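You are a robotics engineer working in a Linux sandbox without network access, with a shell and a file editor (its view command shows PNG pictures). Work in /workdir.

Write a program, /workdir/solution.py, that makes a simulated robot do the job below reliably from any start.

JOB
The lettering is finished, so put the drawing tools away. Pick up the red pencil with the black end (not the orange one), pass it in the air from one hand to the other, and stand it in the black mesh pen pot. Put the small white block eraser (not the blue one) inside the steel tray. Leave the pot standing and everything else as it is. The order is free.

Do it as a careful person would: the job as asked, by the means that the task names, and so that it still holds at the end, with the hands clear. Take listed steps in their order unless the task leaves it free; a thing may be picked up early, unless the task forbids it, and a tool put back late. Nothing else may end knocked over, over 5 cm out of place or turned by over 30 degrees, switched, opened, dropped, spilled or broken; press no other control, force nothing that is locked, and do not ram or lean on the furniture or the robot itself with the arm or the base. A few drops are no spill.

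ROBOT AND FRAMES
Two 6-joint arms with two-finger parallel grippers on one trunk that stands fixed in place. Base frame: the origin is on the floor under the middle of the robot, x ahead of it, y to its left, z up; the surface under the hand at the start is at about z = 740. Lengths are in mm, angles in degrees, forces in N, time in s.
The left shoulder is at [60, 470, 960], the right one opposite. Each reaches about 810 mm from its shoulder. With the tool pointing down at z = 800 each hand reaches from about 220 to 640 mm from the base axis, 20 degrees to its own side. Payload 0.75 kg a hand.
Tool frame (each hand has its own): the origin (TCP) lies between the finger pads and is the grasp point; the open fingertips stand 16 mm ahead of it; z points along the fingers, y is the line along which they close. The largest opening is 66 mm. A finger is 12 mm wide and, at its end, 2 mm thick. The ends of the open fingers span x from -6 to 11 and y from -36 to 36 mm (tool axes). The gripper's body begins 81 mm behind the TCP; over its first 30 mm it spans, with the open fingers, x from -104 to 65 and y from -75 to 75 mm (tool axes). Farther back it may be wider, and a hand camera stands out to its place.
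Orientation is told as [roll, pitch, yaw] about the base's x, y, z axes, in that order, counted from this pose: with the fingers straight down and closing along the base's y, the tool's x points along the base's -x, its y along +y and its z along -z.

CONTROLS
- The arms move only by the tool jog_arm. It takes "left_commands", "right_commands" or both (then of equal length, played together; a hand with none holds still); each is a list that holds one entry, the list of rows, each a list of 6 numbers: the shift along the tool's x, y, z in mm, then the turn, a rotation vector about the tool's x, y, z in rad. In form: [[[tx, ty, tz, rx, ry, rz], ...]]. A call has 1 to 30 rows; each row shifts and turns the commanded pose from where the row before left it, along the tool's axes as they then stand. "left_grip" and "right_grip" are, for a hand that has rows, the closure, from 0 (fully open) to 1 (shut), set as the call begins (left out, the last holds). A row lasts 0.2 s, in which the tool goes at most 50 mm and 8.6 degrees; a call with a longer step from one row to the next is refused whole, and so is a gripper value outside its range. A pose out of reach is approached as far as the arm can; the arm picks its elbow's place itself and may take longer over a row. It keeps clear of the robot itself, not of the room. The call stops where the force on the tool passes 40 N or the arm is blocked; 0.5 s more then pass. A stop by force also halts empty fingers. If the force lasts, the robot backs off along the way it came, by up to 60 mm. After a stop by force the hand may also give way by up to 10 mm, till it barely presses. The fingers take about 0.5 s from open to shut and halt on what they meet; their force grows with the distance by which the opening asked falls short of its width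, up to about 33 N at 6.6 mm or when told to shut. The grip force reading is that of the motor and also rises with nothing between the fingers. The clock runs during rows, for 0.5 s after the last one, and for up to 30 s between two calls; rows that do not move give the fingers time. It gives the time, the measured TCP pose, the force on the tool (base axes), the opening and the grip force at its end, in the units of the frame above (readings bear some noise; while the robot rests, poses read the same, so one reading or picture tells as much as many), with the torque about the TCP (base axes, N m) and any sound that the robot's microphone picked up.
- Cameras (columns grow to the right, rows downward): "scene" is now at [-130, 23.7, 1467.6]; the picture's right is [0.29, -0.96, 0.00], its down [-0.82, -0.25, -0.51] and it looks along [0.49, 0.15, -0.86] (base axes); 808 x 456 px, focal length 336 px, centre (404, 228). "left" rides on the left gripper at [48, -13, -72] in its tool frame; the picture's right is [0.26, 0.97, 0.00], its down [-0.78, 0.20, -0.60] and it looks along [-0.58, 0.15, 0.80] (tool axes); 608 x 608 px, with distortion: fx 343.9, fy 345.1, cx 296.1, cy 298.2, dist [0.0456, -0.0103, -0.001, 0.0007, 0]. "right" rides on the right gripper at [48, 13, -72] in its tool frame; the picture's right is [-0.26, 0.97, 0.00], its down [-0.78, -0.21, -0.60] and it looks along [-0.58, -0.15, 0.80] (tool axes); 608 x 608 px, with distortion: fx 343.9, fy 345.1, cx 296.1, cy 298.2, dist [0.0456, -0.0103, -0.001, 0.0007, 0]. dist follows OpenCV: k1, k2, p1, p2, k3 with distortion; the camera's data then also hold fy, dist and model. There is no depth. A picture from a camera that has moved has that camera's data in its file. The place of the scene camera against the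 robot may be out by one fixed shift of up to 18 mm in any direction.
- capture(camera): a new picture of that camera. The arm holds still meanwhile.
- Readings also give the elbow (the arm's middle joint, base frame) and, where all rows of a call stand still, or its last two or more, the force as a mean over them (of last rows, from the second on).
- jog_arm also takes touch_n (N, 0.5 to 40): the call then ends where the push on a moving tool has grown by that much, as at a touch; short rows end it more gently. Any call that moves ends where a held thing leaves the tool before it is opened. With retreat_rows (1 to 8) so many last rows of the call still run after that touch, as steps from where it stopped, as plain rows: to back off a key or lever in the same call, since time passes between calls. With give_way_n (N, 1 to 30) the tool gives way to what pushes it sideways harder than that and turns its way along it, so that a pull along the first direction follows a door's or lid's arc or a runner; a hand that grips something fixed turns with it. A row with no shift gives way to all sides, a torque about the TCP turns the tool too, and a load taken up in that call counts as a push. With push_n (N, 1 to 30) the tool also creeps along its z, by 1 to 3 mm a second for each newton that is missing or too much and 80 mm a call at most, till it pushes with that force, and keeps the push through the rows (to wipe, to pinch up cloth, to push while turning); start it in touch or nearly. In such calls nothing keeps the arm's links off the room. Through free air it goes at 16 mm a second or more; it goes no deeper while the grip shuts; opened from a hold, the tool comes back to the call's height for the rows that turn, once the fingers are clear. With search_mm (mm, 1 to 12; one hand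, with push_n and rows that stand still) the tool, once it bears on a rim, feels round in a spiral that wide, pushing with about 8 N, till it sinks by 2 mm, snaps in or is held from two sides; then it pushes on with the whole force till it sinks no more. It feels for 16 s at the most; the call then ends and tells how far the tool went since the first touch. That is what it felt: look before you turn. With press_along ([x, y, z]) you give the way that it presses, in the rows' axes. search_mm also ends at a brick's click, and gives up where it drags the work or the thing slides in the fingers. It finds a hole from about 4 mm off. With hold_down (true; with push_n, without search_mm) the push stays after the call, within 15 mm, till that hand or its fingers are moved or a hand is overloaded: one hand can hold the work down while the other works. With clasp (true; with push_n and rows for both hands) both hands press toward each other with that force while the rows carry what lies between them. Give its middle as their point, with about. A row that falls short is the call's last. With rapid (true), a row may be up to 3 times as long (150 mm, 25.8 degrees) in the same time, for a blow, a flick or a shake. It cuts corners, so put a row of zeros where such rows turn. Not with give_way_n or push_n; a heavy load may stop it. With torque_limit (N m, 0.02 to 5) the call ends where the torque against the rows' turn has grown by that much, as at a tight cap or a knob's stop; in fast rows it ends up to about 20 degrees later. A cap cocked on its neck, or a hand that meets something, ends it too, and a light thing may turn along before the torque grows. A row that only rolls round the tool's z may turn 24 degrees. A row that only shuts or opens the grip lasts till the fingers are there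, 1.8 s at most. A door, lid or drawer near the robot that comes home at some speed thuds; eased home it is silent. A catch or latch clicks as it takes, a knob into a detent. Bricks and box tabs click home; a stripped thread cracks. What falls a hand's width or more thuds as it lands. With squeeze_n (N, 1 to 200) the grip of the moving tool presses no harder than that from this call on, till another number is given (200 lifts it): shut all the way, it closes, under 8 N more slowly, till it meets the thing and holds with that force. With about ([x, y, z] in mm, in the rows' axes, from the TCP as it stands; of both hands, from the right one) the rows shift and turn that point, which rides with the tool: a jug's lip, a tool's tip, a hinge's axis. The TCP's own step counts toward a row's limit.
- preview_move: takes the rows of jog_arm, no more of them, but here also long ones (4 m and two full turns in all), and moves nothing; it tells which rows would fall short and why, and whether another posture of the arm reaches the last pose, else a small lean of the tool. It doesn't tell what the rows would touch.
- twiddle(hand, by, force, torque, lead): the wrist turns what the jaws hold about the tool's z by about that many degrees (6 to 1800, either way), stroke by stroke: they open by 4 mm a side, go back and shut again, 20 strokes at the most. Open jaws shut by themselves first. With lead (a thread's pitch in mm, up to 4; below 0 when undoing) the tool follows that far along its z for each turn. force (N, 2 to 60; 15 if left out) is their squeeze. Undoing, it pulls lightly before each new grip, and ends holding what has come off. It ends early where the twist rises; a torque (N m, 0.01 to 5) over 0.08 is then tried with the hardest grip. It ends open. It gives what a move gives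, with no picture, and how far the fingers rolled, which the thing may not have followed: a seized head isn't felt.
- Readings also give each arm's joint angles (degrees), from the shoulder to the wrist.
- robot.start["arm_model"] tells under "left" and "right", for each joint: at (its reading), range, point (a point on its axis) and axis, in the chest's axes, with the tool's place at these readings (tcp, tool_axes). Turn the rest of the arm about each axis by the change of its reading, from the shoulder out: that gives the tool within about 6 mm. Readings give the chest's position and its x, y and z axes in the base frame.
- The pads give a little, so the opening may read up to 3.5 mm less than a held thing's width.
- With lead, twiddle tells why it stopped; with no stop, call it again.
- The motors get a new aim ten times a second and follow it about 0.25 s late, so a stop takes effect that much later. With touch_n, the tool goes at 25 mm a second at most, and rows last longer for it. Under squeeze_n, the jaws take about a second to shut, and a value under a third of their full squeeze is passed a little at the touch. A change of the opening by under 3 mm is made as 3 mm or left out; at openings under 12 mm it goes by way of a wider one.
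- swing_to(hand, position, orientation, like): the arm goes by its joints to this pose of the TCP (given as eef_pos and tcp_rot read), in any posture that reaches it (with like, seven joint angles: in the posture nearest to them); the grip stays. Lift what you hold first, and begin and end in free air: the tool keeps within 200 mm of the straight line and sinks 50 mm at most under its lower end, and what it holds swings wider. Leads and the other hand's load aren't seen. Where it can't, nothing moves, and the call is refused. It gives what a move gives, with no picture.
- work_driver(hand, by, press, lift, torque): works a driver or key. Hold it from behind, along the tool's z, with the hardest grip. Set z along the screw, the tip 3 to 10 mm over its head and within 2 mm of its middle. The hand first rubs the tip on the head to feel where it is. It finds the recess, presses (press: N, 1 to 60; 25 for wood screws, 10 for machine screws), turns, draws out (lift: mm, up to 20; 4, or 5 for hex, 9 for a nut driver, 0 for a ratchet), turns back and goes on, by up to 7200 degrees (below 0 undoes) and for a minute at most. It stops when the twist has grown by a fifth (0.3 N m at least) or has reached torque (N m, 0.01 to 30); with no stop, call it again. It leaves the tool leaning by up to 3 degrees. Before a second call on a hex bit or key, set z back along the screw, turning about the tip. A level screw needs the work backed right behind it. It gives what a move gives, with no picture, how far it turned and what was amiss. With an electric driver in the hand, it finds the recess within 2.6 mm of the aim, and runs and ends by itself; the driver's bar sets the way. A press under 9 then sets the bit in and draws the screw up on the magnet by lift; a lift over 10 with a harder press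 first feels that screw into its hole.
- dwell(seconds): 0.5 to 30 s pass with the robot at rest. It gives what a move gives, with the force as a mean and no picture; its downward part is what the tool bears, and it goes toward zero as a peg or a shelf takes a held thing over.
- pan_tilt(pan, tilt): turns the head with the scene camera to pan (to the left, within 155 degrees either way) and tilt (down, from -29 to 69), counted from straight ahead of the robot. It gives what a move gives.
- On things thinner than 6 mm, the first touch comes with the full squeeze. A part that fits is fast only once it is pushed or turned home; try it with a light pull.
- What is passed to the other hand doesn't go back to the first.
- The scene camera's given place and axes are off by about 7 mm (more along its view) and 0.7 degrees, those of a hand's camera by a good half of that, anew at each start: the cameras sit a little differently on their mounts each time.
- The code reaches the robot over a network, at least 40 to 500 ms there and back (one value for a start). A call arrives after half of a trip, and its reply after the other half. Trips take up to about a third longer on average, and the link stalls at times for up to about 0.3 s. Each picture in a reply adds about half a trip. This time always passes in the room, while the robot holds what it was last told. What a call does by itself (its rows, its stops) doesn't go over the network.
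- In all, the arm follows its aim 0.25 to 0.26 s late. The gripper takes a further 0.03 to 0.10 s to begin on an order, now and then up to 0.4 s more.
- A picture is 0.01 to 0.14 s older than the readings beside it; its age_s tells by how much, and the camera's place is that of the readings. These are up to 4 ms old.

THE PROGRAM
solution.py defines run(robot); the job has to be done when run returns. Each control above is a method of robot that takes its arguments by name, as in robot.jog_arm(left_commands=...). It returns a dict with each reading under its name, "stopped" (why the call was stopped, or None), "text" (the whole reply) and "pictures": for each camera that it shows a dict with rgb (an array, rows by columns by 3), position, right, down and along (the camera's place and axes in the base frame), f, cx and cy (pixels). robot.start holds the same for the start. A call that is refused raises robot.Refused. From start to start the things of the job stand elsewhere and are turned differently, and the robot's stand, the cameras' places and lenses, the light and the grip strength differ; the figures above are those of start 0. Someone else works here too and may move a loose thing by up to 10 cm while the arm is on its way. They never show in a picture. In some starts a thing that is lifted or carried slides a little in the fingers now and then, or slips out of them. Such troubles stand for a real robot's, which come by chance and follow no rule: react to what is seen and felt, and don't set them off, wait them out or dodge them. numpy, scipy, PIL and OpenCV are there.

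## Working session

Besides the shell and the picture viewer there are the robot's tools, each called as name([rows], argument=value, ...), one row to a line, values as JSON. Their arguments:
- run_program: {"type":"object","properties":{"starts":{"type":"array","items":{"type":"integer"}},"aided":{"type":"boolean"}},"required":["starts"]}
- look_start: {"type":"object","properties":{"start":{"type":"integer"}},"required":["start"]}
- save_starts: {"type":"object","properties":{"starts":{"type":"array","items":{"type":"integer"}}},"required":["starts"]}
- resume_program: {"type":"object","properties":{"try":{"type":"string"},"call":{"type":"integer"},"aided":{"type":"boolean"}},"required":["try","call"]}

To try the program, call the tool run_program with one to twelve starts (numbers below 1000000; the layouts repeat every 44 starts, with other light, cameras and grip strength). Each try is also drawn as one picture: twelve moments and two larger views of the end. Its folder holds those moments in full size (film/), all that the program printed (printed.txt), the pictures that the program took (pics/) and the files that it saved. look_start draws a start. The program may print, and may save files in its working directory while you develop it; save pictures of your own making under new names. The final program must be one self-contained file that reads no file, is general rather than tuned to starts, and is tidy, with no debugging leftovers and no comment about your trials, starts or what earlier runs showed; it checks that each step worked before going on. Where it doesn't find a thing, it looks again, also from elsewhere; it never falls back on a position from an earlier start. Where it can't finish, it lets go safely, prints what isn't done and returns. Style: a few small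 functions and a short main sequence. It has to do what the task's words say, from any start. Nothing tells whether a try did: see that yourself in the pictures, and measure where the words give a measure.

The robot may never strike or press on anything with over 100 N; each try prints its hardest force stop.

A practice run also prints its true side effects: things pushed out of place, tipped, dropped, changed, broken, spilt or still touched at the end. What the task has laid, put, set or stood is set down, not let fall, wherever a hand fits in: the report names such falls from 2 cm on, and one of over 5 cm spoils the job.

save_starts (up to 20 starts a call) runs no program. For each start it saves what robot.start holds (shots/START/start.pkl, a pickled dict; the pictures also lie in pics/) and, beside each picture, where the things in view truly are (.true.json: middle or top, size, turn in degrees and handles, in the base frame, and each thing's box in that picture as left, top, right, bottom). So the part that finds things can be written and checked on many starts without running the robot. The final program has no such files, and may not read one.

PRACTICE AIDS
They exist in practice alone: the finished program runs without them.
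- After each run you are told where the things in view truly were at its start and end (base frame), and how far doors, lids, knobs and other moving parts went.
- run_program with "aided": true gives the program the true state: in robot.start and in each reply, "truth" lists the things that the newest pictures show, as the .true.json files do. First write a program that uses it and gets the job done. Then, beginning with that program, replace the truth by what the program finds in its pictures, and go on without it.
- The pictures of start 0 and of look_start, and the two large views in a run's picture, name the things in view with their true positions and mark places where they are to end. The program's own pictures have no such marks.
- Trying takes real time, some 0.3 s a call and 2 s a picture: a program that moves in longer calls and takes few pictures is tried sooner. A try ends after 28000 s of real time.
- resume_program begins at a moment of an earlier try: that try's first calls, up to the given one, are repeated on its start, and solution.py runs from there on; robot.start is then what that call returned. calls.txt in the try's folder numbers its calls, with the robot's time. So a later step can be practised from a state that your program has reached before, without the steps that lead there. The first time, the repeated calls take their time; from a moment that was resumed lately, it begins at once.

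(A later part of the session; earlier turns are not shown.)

run_program(starts=[1,2,30,19,21,27], aided=true)

```text
start 1: the program ran to its end; ended at 192 s after 124 calls; force stops 0; side effects: none; picture: runs/012_start1/film.png
truly, at the start (base frame, mm): HB pencil middle [619.0, -277.0, 744.0], turned -34.0 degrees; pen pot top [460.0, -147.0, 744.0], turned 167.0 degrees; eraser middle [604.0, -64.0, 745.0], turned -32.0 degrees; steel tray top [395.0, 218.0, 744.0], turned -166.0 degrees; pen pot middle [460.0, -147.0, 789.0], turned 167.0 degrees; steel tray middle [395.0, 218.0, 753.0], turned -166.0 degrees; pot sharpener middle [462.0, 231.0, 760.0], turned -135.0 degrees; paper ball middle [438.0, -367.0, 757.0]; sponge middle [339.0, -453.0, 756.0]; ruler middle [540.0, 280.0, 764.0], turned -112.0 degrees
truly, at the end (base frame, mm): HB pencil middle [471.0, -138.0, 814.0], turned 61.0 degrees; eraser middle [370.0, 221.0, 749.0], turned -35.0 degrees; steel tray top [395.0, 218.0, 744.0], turned -166.0 degrees; sponge middle [339.0, -453.0, 756.0]; paper ball middle [312.0, -551.0, 755.0]; paper ball middle [438.0, -367.0, 757.0]; steel tray middle [395.0, 218.0, 753.0], turned -166.0 degrees; pot sharpener middle [462.0, 232.0, 760.0], turned -135.0 degrees; practice sheet middle [523.0, -494.0, 740.0], its own corners [[544.0, -368.0, 740.0], [396.0, -516.0, 740.0], [501.0, -621.0, 740.0], [649.0, -472.0, 740.0]], 100% lying open; ruler middle [540.0, 280.0, 764.0], turned -111.0 degrees; shavings drawer middle [414.0, -710.0, 763.0], slid to 0.0 (shut 0.0, open 46.0); pen pot middle [458.0, -146.0, 789.0], turned 168.0 degrees; sharpener crank middle [372.0, -759.0, 801.0], turned to 0.0 degrees (shut 0.0, open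 360.0)
truly, parts that move: shavings drawer slides from 0 (shut) to 46 (open) mm: 0 at the start, 0 to 0 on the way, 0 at the end; sharpener crank turns from 0 (shut) to 360 (open) degrees: 0 at the start, 0 to 0 on the way, 0 at the end
top kin [ 429.1   53.8 1055.2]
top tri [ 382.3   57.6 1019.6]
top near [ 382.1   58.1 1022. ]
miss [-27.2 -26.2   0. ] [ 466. -142.  740.]
miss [2.4 1.6 0. ] [ 466. -142.  740.]

start 2: the program ran to its end; ended at 163 s after 94 calls; force stops 0; side effects: pencil is still touched; picture: runs/012_start2/film.png
truly, at the start (base frame, mm): HB pencil middle [503.0, -291.0, 744.0], turned 140.0 degrees; pen pot top [470.0, -166.0, 744.0], turned 135.0 degrees; eraser middle [544.0, -115.0, 745.0], turned -25.0 degrees; steel tray top [395.0, 218.0, 744.0], turned -166.0 degrees; pen pot middle [470.0, -166.0, 789.0], turned 135.0 degrees; paper ball middle [438.0, -367.0, 757.0]; steel tray middle [395.0, 218.0, 753.0], turned -166.0 degrees; pot sharpener middle [462.0, 231.0, 760.0], turned -135.0 degrees; sponge middle [339.0, -453.0, 756.0]; ruler middle [540.0, 280.0, 764.0], turned -112.0 degrees; practice sheet middle [523.0, -494.0, 740.0], its own corners [[544.0, -368.0, 740.0], [396.0, -516.0, 740.0], [501.0, -621.0, 740.0], [649.0, -472.0, 740.0]], 100% lying open; paper ball middle [312.0, -551.0, 755.0]
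truly, at the end (base frame, mm): HB pencil middle [397.0, -47.0, 984.0], turned -92.0 degrees; pen pot top [462.0, -168.0, 744.0], turned 134.0 degrees; eraser middle [354.0, 211.0, 749.0], turned 138.0 degrees; steel tray top [395.0, 218.0, 744.0], turned -166.0 degrees; pen pot middle [462.0, -168.0, 789.0], turned 134.0 degrees; pot sharpener middle [462.0, 231.0, 760.0], turned -135.0 degrees; steel tray middle [395.0, 218.0, 753.0], turned -166.0 degrees; paper ball middle [438.0, -367.0, 757.0]; ruler middle [540.0, 280.0, 764.0], turned -112.0 degrees; sponge middle [339.0, -453.0, 756.0]
truly, parts that move: shavings drawer slides from 0 (shut) to 46 (open) mm: 0 at the start, 0 to 0 on the way, 0 at the end; sharpener crank turns from 0 (shut) to 360 (open) degrees: 0 at the start, 0 to 0 on the way, 0 at the end
top kin [ 429.8   31.4 1050.5]
top tri [ 428.2   30.5 1051. ]
top near [ 428.6   30.6 1050.1]
the pencil is not in the left hand
Traceback (most recent call last):
  File "solution.py", line 744, in run
    try: _run(p)
         ~~~~^^^
  File "solution.py", line 721, in run
    survey(rig)
    ~~~~~~^^^^^
  File "solution.py", line 549, in survey
    arm.park()
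    ~~~~~~~~^^
  File "solution.py", line 428, in park
    self.travel(Pose(np.array([280.0, 420.0 * side, TRAVEL_HEIGHT]), tool_axes(180.0 - 10 * side)))
    ~~~~~~~~~~~^^^^^^^^^^^^^^^^^^^^^^^^^^^^^^^^^^^^^^^^^^^^^^^^^^^^^^^^^^^^^^^^^^^^^^^^^^^^^^^^^^^^
  File "solution.py", line 409, in travel
    self.swing(goal)
    ~~~~~~~~~~^^^^^^
  File "solution.py", line 397, in swing
    raise Setback(f"the {self.hand} arm was stopped ({self.rig.readings['stopped']})")
<run_path>.Setback: the right arm was stopped (stopped (left hand): the held thing left the tool; the commanded pose is now the measured one)

start 30: the program ran to its end; ended at 214 s after 121 calls; force stops 0; side effects: none; picture: runs/012_start30/film.png
truly, at the start (base frame, mm): HB pencil middle [565.0, -59.0, 744.0], turned 144.0 degrees; pen pot top [429.0, 83.0, 744.0], turned -148.0 degrees; eraser middle [462.0, 8.0, 745.0], turned -110.0 degrees; steel tray top [360.0, 324.0, 744.0], turned -166.0 degrees; pot sharpener middle [426.0, 338.0, 760.0], turned -135.0 degrees; ruler middle [505.0, 386.0, 764.0], turned -112.0 degrees; paper ball middle [403.0, -261.0, 757.0]; steel tray middle [360.0, 324.0, 753.0], turned -166.0 degrees; pen pot middle [429.0, 83.0, 789.0], turned -148.0 degrees; sponge middle [304.0, -346.0, 756.0]; practice sheet middle [487.0, -388.0, 740.0], its own corners [[509.0, -262.0, 740.0], [361.0, -410.0, 740.0], [465.0, -515.0, 740.0], [614.0, -366.0, 740.0]], 100% lying open; paper ball middle [276.0, -445.0, 755.0]; 2B pencil middle [622.0, -439.0, 744.0], turned -131.0 degrees
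truly, at the end (base frame, mm): HB pencil middle [426.0, 99.0, 817.0], turned -95.0 degrees; eraser middle [332.0, 319.0, 749.0], turned -26.0 degrees; steel tray top [360.0, 324.0, 744.0], turned -166.0 degrees; paper ball middle [276.0, -445.0, 755.0]; sponge middle [304.0, -346.0, 756.0]; steel tray middle [360.0, 324.0, 753.0], turned -166.0 degrees; pot sharpener middle [426.0, 338.0, 760.0], turned -135.0 degrees; sharpener crank middle [337.0, -653.0, 801.0], turned to 0.0 degrees (shut 0.0, open 360.0); shavings drawer middle [379.0, -604.0, 763.0], slid to 0.0 (shut 0.0, open 46.0); paper ball middle [403.0, -261.0, 757.0]; ruler middle [505.0, 386.0, 764.0], turned -112.0 degrees; practice sheet middle [487.0, -388.0, 740.0], its own corners [[509.0, -262.0, 740.0], [361.0, -410.0, 740.0], [465.0, -515.0, 740.0], [614.0, -366.0, 740.0]], 100% lying open; glue stick middle [509.0, -700.0, 788.0], turned -135.0 degrees; 2B pencil middle [622.0, -439.0, 744.0], turned -131.0 degrees; pen pot middle [430.0, 81.0, 789.0], turned -148.0 degrees; 4B pencil middle [649.0, -451.0, 744.0], turned -137.0 degrees
truly, parts that move: sharpener crank turns from 0 (shut) to 360 (open) degrees: 0 at the start, 0 to 0 on the way, 0 at the end; shavings drawer slides from 0 (shut) to 46 (open) mm: 0 at the start, 0 to 0 on the way, 0 at the end
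top kin [ 429.6  -11.3 1046.9]
top tri [ 411.6   14.8 1025.8]
top near [ 410.1   16.6 1029.8]
miss [ 6.3 -6.8  0. ] [416.  84. 740.]
miss [0.1 2.2 0. ] [416.  84. 740.]

start 19: the program ran to its end; ended at 131 s after 94 calls; force stops 1, the hardest at 40 N; side effects: eraser was let fall 2 cm into its place; picture: runs/012_start19/film.png
truly, at the start (base frame, mm): HB pencil middle [623.0, -126.0, 744.0], turned 153.0 degrees; pen pot top [447.0, -71.0, 744.0], turned -17.0 degrees; eraser middle [610.0, 85.0, 745.0], turned -36.0 degrees; steel tray top [395.0, 288.0, 744.0], turned -166.0 degrees; sharpener crank middle [372.0, -688.0, 801.0], turned to 0.0 degrees (shut 0.0, open 360.0); shavings drawer middle [414.0, -639.0, 763.0], slid to 0.0 (shut 0.0, open 46.0); glue stick middle [544.0, -735.0, 788.0], turned -135.0 degrees; paper ball middle [312.0, -481.0, 755.0]; steel tray middle [395.0, 288.0, 753.0], turned -166.0 degrees; pot sharpener middle [462.0, 302.0, 760.0], turned -135.0 degrees; pen pot middle [447.0, -71.0, 789.0], turned -17.0 degrees; sponge middle [339.0, -382.0, 756.0]; ruler middle [540.0, 350.0, 764.0], turned -112.0 degrees; marker pen middle [654.0, -654.0, 749.0], turned -130.0 degrees; practice sheet middle [523.0, -424.0, 740.0], its own corners [[544.0, -297.0, 740.0], [396.0, -445.0, 740.0], [501.0, -550.0, 740.0], [649.0, -402.0, 740.0]], 100% lying open
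truly, at the end (base frame, mm): HB pencil middle [440.0, -60.0, 817.0], turned -63.0 degrees; pen pot top [449.0, -74.0, 744.0], turned -17.0 degrees; eraser middle [361.0, 303.0, 749.0], turned -35.0 degrees; steel tray top [395.0, 288.0, 744.0], turned -166.0 degrees; paper ball middle [312.0, -481.0, 755.0]; sponge middle [339.0, -382.0, 756.0]; steel tray middle [395.0, 288.0, 753.0], turned -166.0 degrees; paper ball middle [438.0, -296.0, 757.0]; pot sharpener middle [462.0, 302.0, 760.0], turned -135.0 degrees; sharpener crank middle [372.0, -688.0, 801.0], turned to 0.0 degrees (shut 0.0, open 360.0); shavings drawer middle [414.0, -639.0, 763.0], slid to 0.0 (shut 0.0, open 46.0); practice sheet middle [523.0, -424.0, 740.0], its own corners [[544.0, -297.0, 740.0], [396.0, -445.0, 740.0], [501.0, -550.0, 740.0], [649.0, -402.0, 740.0]], 100% lying open; ruler middle [540.0, 350.0, 764.0], turned -112.0 degrees; pen pot middle [449.0, -74.0, 789.0], turned -17.0 degrees; 2B pencil middle [657.0, -474.0, 744.0], turned -131.0 degrees
truly, parts that move: sharpener crank turns from 0 (shut) to 360 (open) degrees: 0 at the start, 0 to 0 on the way, 0 at the end; shavings drawer slides from 0 (shut) to 46 (open) mm: 0 at the start, 0 to 0 on the way, 0 at the end
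top kin [ 426.3  140.1 1044.8]
top tri [ 429.   144.5 1041.8]
top near [ 426.6  144.1 1041.2]
miss [-18.4 -16.3   0. ] [446. -62. 740.]
miss [-0.6  2.3  0. ] [446. -62. 740.]

start 21: the program ran to its end; ended at 148 s after 94 calls; force stops 0; side effects: none; picture: runs/012_start21/film.png
truly, at the start (base frame, mm): HB pencil middle [609.0, -110.0, 744.0], turned 4.0 degrees; pen pot top [364.0, -11.0, 744.0], turned 173.0 degrees; eraser middle [585.0, 72.0, 745.0], turned 146.0 degrees; steel tray top [360.0, 324.0, 744.0], turned -166.0 degrees; sharpener crank middle [337.0, -653.0, 801.0], turned to 0.0 degrees (shut 0.0, open 360.0); shavings drawer middle [379.0, -604.0, 763.0], slid to 0.0 (shut 0.0, open 46.0); pot sharpener middle [426.0, 338.0, 760.0], turned -135.0 degrees; glue stick middle [509.0, -700.0, 788.0], turned -135.0 degrees; steel tray middle [360.0, 324.0, 753.0], turned -166.0 degrees; ruler middle [505.0, 386.0, 764.0], turned -112.0 degrees; pen pot middle [364.0, -11.0, 789.0], turned 173.0 degrees; paper ball middle [276.0, -445.0, 755.0]; marker pen middle [619.0, -619.0, 749.0], turned -130.0 degrees; practice sheet middle [487.0, -388.0, 740.0], its own corners [[509.0, -262.0, 740.0], [361.0, -410.0, 740.0], [465.0, -515.0, 740.0], [614.0, -366.0, 740.0]], 100% lying open; masking tape middle [686.0, -672.0, 752.0], turned -135.0 degrees; sponge middle [304.0, -346.0, 756.0]
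truly, at the end (base frame, mm): HB pencil middle [360.0, 0.0, 814.0], turned 112.0 degrees; pen pot top [365.0, -13.0, 744.0], turned 173.0 degrees; eraser middle [327.0, 322.0, 749.0], turned 149.0 degrees; steel tray top [360.0, 324.0, 744.0], turned -166.0 degrees; paper ball middle [276.0, -445.0, 755.0]; sponge middle [304.0, -346.0, 756.0]; steel tray middle [360.0, 324.0, 753.0], turned -166.0 degrees; pot sharpener middle [426.0, 338.0, 760.0], turned -135.0 degrees; paper ball middle [403.0, -261.0, 757.0]; sharpener crank middle [337.0, -653.0, 801.0], turned to 0.0 degrees (shut 0.0, open 360.0); shavings drawer middle [379.0, -604.0, 763.0], slid to 0.0 (shut 0.0, open 46.0); ruler middle [505.0, 386.0, 764.0], turned -112.0 degrees; practice sheet middle [487.0, -388.0, 740.0], its own corners [[509.0, -262.0, 740.0], [361.0, -410.0, 740.0], [465.0, -515.0, 740.0], [614.0, -366.0, 740.0]], 100% lying open; glue stick middle [509.0, -700.0, 788.0], turned -135.0 degrees; 2B pencil middle [622.0, -439.0, 744.0], turned -131.0 degrees; 4B pencil middle [649.0, -451.0, 744.0], turned -137.0 degrees
truly, parts that move: sharpener crank turns from 0 (shut) to 360 (open) degrees: 0 at the start, 0 to 0 on the way, 0 at the end; shavings drawer slides from 0 (shut) to 46 (open) mm: 0 at the start, 0 to 0 on the way, 0 at the end
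top kin [ 430.2  141.8 1048.7]
top tri [ 446.   140.3 1049.6]
top near [ 445.   140.7 1051. ]
miss [-6.4 -1.6  0. ] [354. -18. 740.]
miss [-3.1  0.6  0. ] [354. -18. 740.]

start 27: the program ran to its end; ended at 179 s after 119 calls; force stops 0; side effects: none; picture: runs/012_start27/film.png
truly, at the start (base frame, mm): HB pencil middle [602.0, -100.0, 744.0], turned 150.0 degrees; pen pot top [355.0, -137.0, 744.0], turned 55.0 degrees; eraser middle [503.0, -124.0, 745.0], turned 173.0 degrees; steel tray top [360.0, 253.0, 744.0], turned -166.0 degrees; pen pot middle [355.0, -137.0, 789.0], turned 55.0 degrees; paper ball middle [403.0, -332.0, 757.0]; steel tray middle [360.0, 253.0, 753.0], turned -166.0 degrees; pot sharpener middle [426.0, 267.0, 760.0], turned -135.0 degrees; sponge middle [304.0, -417.0, 756.0]; ruler middle [505.0, 315.0, 764.0], turned -112.0 degrees; practice sheet middle [487.0, -459.0, 740.0], its own corners [[509.0, -332.0, 740.0], [361.0, -481.0, 740.0], [465.0, -585.0, 740.0], [614.0, -437.0, 740.0]], 100% lying open; paper ball middle [277.0, -516.0, 755.0]
truly, at the end (base frame, mm): HB pencil middle [342.0, -115.0, 826.0], turned -80.0 degrees; pen pot top [356.0, -139.0, 744.0], turned 55.0 degrees; eraser middle [314.0, 247.0, 749.0], turned -42.0 degrees; steel tray top [360.0, 253.0, 744.0], turned -166.0 degrees; sponge middle [304.0, -417.0, 756.0]; paper ball middle [277.0, -516.0, 755.0]; paper ball middle [403.0, -332.0, 757.0]; steel tray middle [360.0, 253.0, 753.0], turned -166.0 degrees; pot sharpener middle [426.0, 267.0, 760.0], turned -135.0 degrees; practice sheet middle [487.0, -459.0, 740.0], its own corners [[509.0, -332.0, 740.0], [361.0, -481.0, 740.0], [465.0, -585.0, 740.0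], [614.0, -437.0, 740.0]], 100% lying open; ruler middle [505.0, 315.0, 764.0], turned -112.0 degrees; shavings drawer middle [379.0, -675.0, 763.0], slid to 0.0 (shut 0.0, open 46.0); pen pot middle [356.0, -139.0, 789.0], turned 55.0 degrees; sharpener crank middle [337.0, -724.0, 801.0], turned to 0.0 degrees (shut 0.0, open 360.0); 2B pencil middle [622.0, -509.0, 744.0], turned -131.0 degrees; 4B pencil middle [649.0, -522.0, 744.0], turned -137.0 degrees
truly, parts that move: shavings drawer slides from 0 (shut) to 46 (open) mm: 0 at the start, 0 to 0 on the way, 0 at the end; sharpener crank turns from 0 (shut) to 360 (open) degrees: 0 at the start, 0 to 0 on the way, 0 at the end
top kin [ 430.4   70.2 1047.8]
top tri [ 432.5  115.  1028.8]
top near [ 433.7  117.2 1033.1]
miss [ 1.4 42.5  0. ] [ 350. -110.  740.]
miss [0.1 0.4 0. ] [ 350. -110.  740.]
```

```bash
cd /workdir && ls && ls runs | tail -20 && cat src/a_geometry.py src/b_pictures.py
```

```text
dev
pics
runs
shots
solution.py
src
start0
view
007_start27
007_start3
007_start30
007_start31
007_start9
008_start4
009_start4
010_start4
011_start1
011_start19
011_start2
011_start30
011_start5
011_start6
012_start1
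012_start19
012_start2
012_start21
012_start27
012_start30
"""Put the white eraser in the steel tray, and the red pencil, by way of both hands, in the pen pot.

The head camera gives a rough map of the desk. Every fine step is steered by what a camera sees of a
thing next to the fingers, since the arms' own readings are some millimetres and degrees out.
Lengths are in mm and angles in degrees, in the base frame unless said otherwise.
"""
from collections import namedtuple
from itertools import product

import cv2
import numpy as np
from scipy import ndimage
from scipy.spatial.transform import Rotation

DESK = 740.0
POT_RADIUS, POT_HEIGHT = 40.0, 98.0
PENCIL_LENGTH, PENCIL_RED, PENCIL_WIDTH = 172.0, 130.0, 7.6
ERASER_SIZE = (32.0, 20.0, 11.0)
TRAY_SIZE = (275.0, 150.0)
ERASER_GAP, PENCIL_GAP = 48.0, 32.0         # openings with which the fingers come down
CARRY_HEIGHT, LOOK_HEIGHT, TRAVEL_HEIGHT = 920.0, 945.0, 980.0
GRIP_SLANT = 15.0                           # of the pencil across the fingers that take it over

SIDE = {"left": 1, "right": -1}
UPPER_ARM, FOREARM, WRIST_TO_TCP, ELBOW_CRANK = 305.9, 300.0, 199.7, 11.3
FINGERTIP, FULL_GAP = 16.0, 66.0
FINGERTIP_OUTLINE = np.array([[13, 9.5, -4], [8.7, 0.5, 16], [-1.5, 0.3, 16], [-6.8, 1.3, -4]])
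X, Y, UP = np.eye(3)
FINGERS_DOWN = np.diag([-1.0, 1.0, -1.0])

Pose = namedtuple("Pose", "p R")            # place, and the tool's axes as columns
Thing = namedtuple("Thing", "p along")      # middle, and the direction of its long side


class Setback(Exception):
    """A step did not work; the job goes on from a new look at the desk."""


# ---------------------------------------------------------------- geometry

def unit(v):
    return v / np.linalg.norm(v, axis=-1, keepdims=True)


def dot(a, b):
    return (a * b).sum(-1)


def apart(a, b):
    """Distance as seen from above."""
    return np.linalg.norm((a - b)[..., :2], axis=-1)


def at_height(p, z):
    return np.array([p[0], p[1], z])


def heading(degrees):
    a = np.radians(degrees)
    return np.stack([np.cos(a), np.sin(a), 0 * a], -1)


def bearing(v):
    return np.degrees(np.arctan2(v[..., 1], v[..., 0]))


def tool_axes(yaw, pitch=0.0, roll=0.0):
    """Fingers down with the camera's side toward `yaw`; then pitched, camera side down, and rolled."""
    angles = np.stack(np.broadcast_arrays(180.0 - yaw, -pitch, roll), -1)
    return FINGERS_DOWN @ Rotation.from_euler("ZYX", angles, degrees=True).as_matrix()


def shoulder(hand):
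    return np.array([60.0, 470.0 * SIDE[hand], 960.0])


def joint_angles(hand, pose):
    """The seven joint readings (elbow up) for one or many poses, and how far the wrist is stretched."""
    z = pose.R[..., 2]
    wrist = pose.p - WRIST_TO_TCP * z - shoulder(hand)
    stretch = np.linalg.norm(wrist, axis=-1)
    slope = np.arccos(wrist[..., 2] / stretch)
    upper = slope - np.arccos(np.minimum((stretch**2 + UPPER_ARM**2 - FOREARM**2) / (2 * UPPER_ARM * stretch), 1))
    fore = slope + np.arccos(np.minimum((stretch**2 + FOREARM**2 - UPPER_ARM**2) / (2 * FOREARM * stretch), 1))
    waist = bearing(wrist)
    along = heading(waist) * np.sin(fore)[..., None] + UP * np.cos(fore)[..., None]
    hinge = heading(waist + 90)
    under = np.cross(hinge, along)
    twist = np.arctan(-dot(z, hinge) / (dot(z, under) + 1e-9))
    hinge = hinge * np.cos(twist)[..., None] + under * np.sin(twist)[..., None]
    bend = np.arctan2(dot(z, np.cross(hinge, along)), dot(z, along))
    roll = np.arctan2(dot(pose.R[..., 0], hinge), dot(pose.R[..., 0], np.cross(hinge, z)))
    s = SIDE[hand]
    upper, fore, twist, bend, roll = np.degrees([upper, fore, twist, bend, roll])
    angles = [-s * waist, upper - ELBOW_CRANK, 0 * waist, fore - upper + ELBOW_CRANK, s * twist, bend, -s * roll]
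    return np.stack(angles, -1), stretch


def finger_points(gap, side):
    """Points on one wedge-shaped finger, in the tool frame."""
    return np.array([[2 + a * (6 + w), side * (gap / 2 + b * (2 + w)), z]
                     for z, w in ((FINGERTIP, 0), (0, 6), (-18, 12), (-36, 19), (-56, 26), (-75, 26))
                     for a in (-1, 0, 1) for b in (0, 1)])


def gripper_points(hand, gap):
    """Points on the fingers, rail, camera, camera bracket and wrist, in the tool frame."""
    y = -13 * SIDE[hand]
    boxes = [((-27, 27, 3), (-75, 75, 9), (-112, -78, 2)), ((33, 65, 3), (y - 15, y + 15, 3), (-90, -57, 2)),
             ((-104, -30, 5), (-23, 23, 3), (-135, -81, 3)), ((-32, 32, 3), (-32, 32, 3), (-230, -125, 4))]
    body = [list(product(*(np.linspace(*span) for span in box))) for box in boxes]
    return np.vstack([finger_points(gap, 1), finger_points(gap, -1), *body])


# ---------------------------------------------------------------- pictures

class Picture:
    """A camera's picture with its pose; `hidden` marks the pixels that the hand's own fingers cover."""

    def __init__(self, data, position=None):
        self.rgb = np.asarray(data["rgb"], np.float32)
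        self.position = np.array(data["position"] if position is None else position, float)
        self.axes = np.column_stack([data["right"], data["down"], data["along"]])
        self.focal = np.array([data["f"], data.get("fy", data["f"])])
        self.centre = np.array([data["cx"], data["cy"]])
        self.distortion = data.get("dist", np.zeros(5))
        self.hidden = np.zeros(self.rgb.shape[:2], np.uint8)

    def pixels(self, points):
        q = (points - self.position) @ self.axes
        n = np.clip(q[..., :2] / np.maximum(q[..., 2:], 1e-3), -2, 2)
        k1, k2, p1, p2, k3 = self.distortion
        x, y, r2 = n[..., 0], n[..., 1], dot(n, n)
        skew = np.stack([2 * p1 * x * y + p2 * (r2 + 2 * x * x), 2 * p2 * x * y + p1 * (r2 + 2 * y * y)], -1)
        return (n * (1 + r2 * (k1 + r2 * (k2 + r2 * k3)))[..., None] + skew) * self.focal + self.centre

    def sample(self, points, image=None, outside=cv2.BORDER_REPLICATE):
        """What the picture (or an image of its size) shows at a 2-D array of points."""
        image = self.rgb if image is None else image
        return cv2.remap(image, self.pixels(points).astype(np.float32), None, cv2.INTER_LINEAR, borderMode=outside)

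    def shows(self, points):
        return self.sample(points, 1 - self.hidden, cv2.BORDER_CONSTANT) > 0

    def hide(self, points, margin):
        outline = cv2.convexHull(self.pixels(points).round().astype(np.int32))
        cv2.fillConvexPoly(self.hidden, outline, 1)
        cv2.polylines(self.hidden, [outline], True, 1, 2 * margin)

    def onto(self, points, z):
        """Where the lines of sight through these points meet the height z."""
        rays = points - self.position
        return self.position + rays * (z - self.position[2]) / rays[..., 2:]


class View:
    """A picture redrawn true to scale on a plane: rows run along u, columns along v."""

    def __init__(self, picture, middle, half, step, u=X, v=Y):
        a, b = (np.arange(-h, h + step / 2, step) for h in half)
        self.picture, self.middle, self.half, self.step, self.u, self.v = picture, middle, half, step, u, v
        self.points = middle + a[:, None, None] * u + b[None, :, None] * v
        self.rgb = picture.sample(self.points)
        self.seen = self.wanted = picture.shows(self.points)

    def disc(self, radius):
        r = radius / self.step
        a = np.arange(-int(r), int(r) + 1)
        return (np.hypot(a[:, None], a) <= r).astype(np.uint8)

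    def ring(self, radius):
        r = radius / self.step
        a = np.arange(-int(r) - 1, int(r) + 2)
        return np.maximum(1 - abs(np.hypot(a[:, None], a) - r), 0)

    def bar(self, length, width, angle, reach=60):
        r = int(reach / self.step)
        a, b = np.mgrid[-r:r + 1, -r:r + 1] * self.step
        c, s, _ = heading(angle)
        return np.clip((width / 2 - abs(b * c - a * s)) / self.step + 0.5, 0, 1) * (abs(a * c + b * s) <= length / 2)

    def direction(self, angle):
        c, s, _ = heading(angle)
        return c * self.u + s * self.v

    def peak(self, score):
        return self.points[np.unravel_index(np.argmax(score), score.shape)]


def mean_over(image, kernel):
    return cv2.filter2D(image, -1, (kernel / kernel.sum()).astype(np.float32), borderType=cv2.BORDER_REPLICATE)


def redness(view):
    """Up to 1 for red; nothing for the desk's brown, for orange, white, grey and blue."""
    r, g, b = np.moveaxis(view.rgb, -1, 0)
    brown = (r - g > 25) & (g - b > 0.5 * (r - g))
    hue = np.percentile((r - g)[brown] / (g - b)[brown], 60) if brown.mean() > 0.1 else 1.2
    return np.clip((r - g - max(hue, 1) * abs(g - b)) / 70, 0, 1) * view.seen


def greyness(view):
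    """About 1 for colourless things and 0 for the brown wood of the desk."""
    r, _, b = np.log(np.moveaxis(view.rgb, -1, 0) + 10)
    return np.clip(1 - (r - b) / max(np.percentile(r - b, 70), 0.45), 0, 1) * view.seen


def whiteness(view):
    """About 1 for white things and 0 for wood and all that is darker."""
    blue = view.rgb[..., 2] * view.seen
    wood, white = np.percentile(blue[view.seen], [40, 99]) if view.seen.any() else (0, 255)
    return np.clip(3 * (blue - wood) / max(white - wood, 70) - 0.7, 0, 1)


def camera_offset(data, tool, gap):
    """Where a hand's camera truly sits in the tool frame: the place that lays the fingertips on their edges."""
    picture = Picture(data)
    smooth = cv2.GaussianBlur(np.log(picture.rgb + 20), None, 1.5)
    slopes = np.dstack([cv2.Sobel(smooth, -1, 1, 0), cv2.Sobel(smooth, -1, 0, 1)])
    sharpness = np.tanh(np.linalg.norm(slopes, axis=-1) / 1.5)
    outline = FINGERTIP_OUTLINE + Y * gap / 2
    edges = np.vstack([np.linspace(a, b, 12) * [1, s, 1] for a, b in zip(outline, outline[1:]) for s in (1, -1)])
    shifts = np.array(list(product(np.arange(-9, 9.1, 0.6), repeat=3)))
    fit = picture.sample(tool.p + (edges - shifts[:, None]) @ tool.R.T, sharpness).mean(1)
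    return (picture.position - tool.p) @ tool.R + shifts[np.argmax(fit - 3e-4 * dot(shifts, shifts))]
```

```bash
cd /workdir && cat src/c_things.py src/d_robot.py
```

```text
# ---------------------------------------------------------------- finding things

def best_fit(view, score_at, angles):
    """The score, place and angle at which `score_at(angle)`, a map over the view, is highest."""
    maps = ((score_at(angle) * view.wanted, angle) for angle in angles)
    return max(((m.max(), view.peak(m), angle) for m, angle in maps), key=lambda fit: fit[0])


def find_red_line(view, angles=range(0, 180, 6), length=90):
    """The ends of the red stretch of a pencil that lies in the view's plane, or None."""
    red = redness(view)
    score, middle, angle = best_fit(view, lambda a: mean_over(red, view.bar(length, 8, a))
                                    - mean_over(red, view.bar(length, 24, a)), angles)
    if score < 0.07:
        return None
    along, normal = view.direction(angle), np.cross(view.u, view.v)
    for _ in range(2):
        strip = View(view.picture, middle, (PENCIL_RED, 10), 1, along, np.cross(normal, along))
        red = np.maximum(redness(strip) - 0.4 * score, 0)
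        weight = red.sum(1)
        rows = np.flatnonzero(ndimage.median_filter(weight, 5) > 2 * score)
        if len(rows) < length / 3:
            return None
        window = abs(rows[:, None] + PENCIL_RED / 2 - rows) <= PENCIL_RED / 2
        rows = rows[window[window.sum(1).argmax()]]
        across = red[rows] @ np.arange(red.shape[1]) / (weight[rows] + 1e-6)
        slope, shift = np.polyfit(rows, across, 1, w=np.sqrt(weight[rows]))
        ends = np.array([strip.points[0, 0] + k * strip.u + (shift + slope * k) * strip.v for k in rows[[0, -1]]])
        middle, along = ends.mean(0), unit(ends[1] - ends[0])
    return ends


def find_pencil(view):
    ends = find_red_line(view)
    return None if ends is None else Thing(ends.mean(0), unit(ends[1] - ends[0]))


def find_pot(view):
    """The pot is a dark grey disc on the desk with a thin dark ring straight above it."""
    rim = View(view.picture, at_height(view.middle, DESK + POT_HEIGHT - 2), view.half, view.step)
    light = np.log(rim.rgb[..., 0] + 20)
    thin = np.minimum(cv2.morphologyEx(light, cv2.MORPH_BLACKHAT, rim.disc(6)), 0.4) / 0.4
    base = greyness(view) * (view.rgb[..., 0] < 0.75 * np.median(view.rgb[..., 0]))
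    score = mean_over(thin, rim.ring(POT_RADIUS - 1.5)) * mean_over(base, view.disc(POT_RADIUS - 4))
    return at_height(view.peak(score), DESK) if score.max() > 0.17 else None


def block_outline(view, angle, margin):
    """The eraser as the camera would see it at the middle of the view, grown by a margin."""
    sight = view.middle - view.picture.position
    skew = sight * ERASER_SIZE[2] / 2 / sight[2]
    corners = [a * (ERASER_SIZE[0] / 2 + margin) * heading(angle) + b * (ERASER_SIZE[1] / 2 + margin)
               * heading(angle + 90) + c * skew for a, b, c in product((1, -1), repeat=3)]
    r = int(45 / view.step)
    outline = cv2.convexHull(np.round((np.array(corners)[:, 1::-1] / view.step + r) * 16).astype(np.int32))
    return cv2.fillConvexPoly(np.zeros((2 * r + 1, 2 * r + 1), np.uint8), outline, 255, cv2.LINE_AA, 4) / 255


def find_eraser(view):
    """A white block of the eraser's size with nothing white around it."""
    white = cv2.morphologyEx(whiteness(view), cv2.MORPH_CLOSE, view.disc(4))

    def score_at(angle):
        inner, outer = block_outline(view, angle, -1), block_outline(view, angle, 6)
        return mean_over(white, inner) - 1.5 * mean_over(white, outer - inner)

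    score, middle, angle = best_fit(view, score_at, range(0, 180, 6))
    return Thing(middle, heading(angle)) if score > 0.45 else None


def find_tray(view):
    """A dull grey rectangle of the tray's size with wood around it."""
    dull = np.clip(4 * greyness(view) - 0.8, 0, 1) * (1 - whiteness(view))
    evidence = (2 * dull - 1) * view.seen

    def score_at(angle):
        inner, outer = (view.bar(TRAY_SIZE[0] + m, TRAY_SIZE[1] + m, angle, 200) for m in (0, 50))
        return mean_over(evidence, inner) - mean_over(evidence, outer - inner)

    score, middle, angle = best_fit(view, score_at, range(0, 180, 4))
    return Thing(middle, heading(angle)) if score > 0.6 else None


def inside_tray(tray, points):
    """How far points are from the tray's nearest wall; below 0 outside."""
    offset = points - tray.p
    return np.minimum(TRAY_SIZE[0] / 2 - abs(offset @ tray.along),
                      TRAY_SIZE[1] / 2 - abs(offset @ np.cross(UP, tray.along)))


def free_spot(view, tray):
    """The place on the tray's floor that is farthest from its walls and from what lies in it."""
    light = cv2.GaussianBlur(np.log(view.rgb.mean(-1) + 10), None, 1)
    inside = inside_tray(tray, view.points)
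    other = view.seen & (inside > 25) & (abs(light - np.median(light[view.seen & (inside > 25)])) > 0.5)
    room = np.minimum(inside, ndimage.distance_transform_edt(~other) * view.step)
    return view.peak(room - 0.1 * apart(view.points, tray.p))


# ---------------------------------------------------------------- the robot

class Rig:
    """The robot with its newest readings, its two arms and the head camera."""

    def __init__(self, robot):
        self.robot, self.readings = robot, robot.start
        self.left, self.right = Arm(self, "left"), Arm(self, "right")

    def call(self, control, **arguments):
        try:
            self.readings = getattr(self.robot, control)(**arguments)
        except self.robot.Refused as refusal:
            raise Setback(f"{control} was refused: {refusal}") from None

    def capture(self, camera):
        return self.robot.capture(camera=camera)["pictures"][camera]

    def head_picture(self):
        return Picture(self.capture("scene"))


class Arm:
    """One arm. Its soft joints trail their command, so each move is reckoned from the readings."""

    def __init__(self, rig, hand):
        self.rig, self.hand = rig, hand
        self.camera_offsets = [camera_offset(rig.readings["pictures"][hand], self.pose, self.gap)]

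    @property
    def pose(self):
        turn = Rotation.from_euler("xyz", self.rig.readings[self.hand + "_tcp_rot"], degrees=True)
        return Pose(np.array(self.rig.readings[self.hand + "_eef_pos"], float), turn.as_matrix() @ FINGERS_DOWN)

    @property
    def gap(self):
        return self.rig.readings[self.hand + "_finger_gap"]

    def play(self, rows, gap=None, **options):
        if gap is not None:
            options[self.hand + "_grip"] = 1 - gap / FULL_GAP
        self.rig.call("jog_arm", **{self.hand + "_commands": [np.asarray(rows, float).tolist()]}, **options)

    def jog(self, goal, pace=25):
        """One straight move; `pace` is the length of a row."""
        start = self.pose
        shift, turn = (goal.p - start.p) @ start.R, Rotation.from_matrix(start.R.T @ goal.R).as_rotvec()
        count = int(min(max(np.linalg.norm(shift) / pace, np.linalg.norm(turn) / 0.11) + 1, 30))
        so_far = Rotation.from_rotvec(np.arange(count)[:, None] * turn / count)
        self.play(np.c_[so_far.inv().apply(shift), np.tile(turn, (count, 1))] / count)
        if self.rig.readings["stopped"]:
            raise Setback(f"the {self.hand} arm was stopped ({self.rig.readings['stopped']})")

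    def move(self, goal, within=8, pace=25):
        for _ in range(4):
            self.jog(goal, pace)
            if np.linalg.norm((goal.p - self.pose.p) * [1, 1, 0.5]) < within:
                return

    def shift(self, by, **options):
        self.move(Pose(self.pose.p + by, self.pose.R), **options)

    def swing(self, goal):
        turn = goal.R @ FINGERS_DOWN
        yaw = bearing(turn[:, 0])
        rest = Rotation.from_euler("z", -yaw, degrees=True).as_matrix() @ turn
        roll, pitch = np.degrees([np.arctan2(-rest[1, 2], rest[1, 1]), np.arctan2(-rest[2, 0], rest[0, 0])])
        self.rig.call("swing_to", hand=self.hand, position=goal.p.tolist(), orientation=[roll, pitch, float(yaw)],
                      like=joint_angles(self.hand, goal)[0].tolist())
        if self.rig.readings["stopped"]:
            raise Setback(f"the {self.hand} arm was stopped ({self.rig.readings['stopped']})")

    def travel(self, goal):
        """Go far through free air. If the wrist has to bend the other way, it swings over on the spot first."""
        bend = joint_angles(self.hand, goal)[0][5]
        if bend * self.rig.readings[self.hand + "_joint angles"][5] < 0:
            yaw = 180.0 - 30 * SIDE[self.hand]
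            wrist = shoulder(self.hand) - 350 * heading(yaw) + 180 * UP
            before, after = tool_axes(yaw, np.array([95.0, 0.0] if bend > 0 else [0.0, 95.0]))
            self.move(Pose(wrist + WRIST_TO_TCP * before[:, 2], before), within=30, pace=35)
            self.swing(Pose(wrist + WRIST_TO_TCP * after[:, 2], after))
        if bend > 0:
            self.swing(goal)
        else:
            self.move(goal, pace=35)

    def grip(self, gap):
        self.play(np.zeros((2, 6)), gap)

    def press_down(self, distance):
        """Creep straight down until the tool bears lightly on something."""
        rows = np.zeros((min(int(distance / 3) + 3, 30), 6))
        self.play(rows, push_n=3, press_along=(-UP @ self.pose.R).tolist())

    def rise(self, height):
        if self.pose.p[2] < height - 10:
            self.move(raised(self.hand, self.pose, height), within=20)

    def park(self):
        self.rise(TRAVEL_HEIGHT)
        side = SIDE[self.hand]
        self.travel(Pose(np.array([280.0, 420.0 * side, TRAVEL_HEIGHT]), tool_axes(180.0 - 10 * side)))

    def look(self):
        data, tool = self.rig.capture(self.hand), self.pose
        if tool.R[2, 2] < -0.5 and self.gap > FULL_GAP - 2:
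            self.camera_offsets.append(camera_offset(data, tool, self.gap))
        picture = Picture(data, tool.p + tool.R @ np.median(self.camera_offsets, 0))
        for side in (1, -1):
            finger = finger_points(self.gap, side)
            picture.hide(tool.p + finger[finger[:, 2] > -40] @ tool.R.T, 2)
        return picture
```

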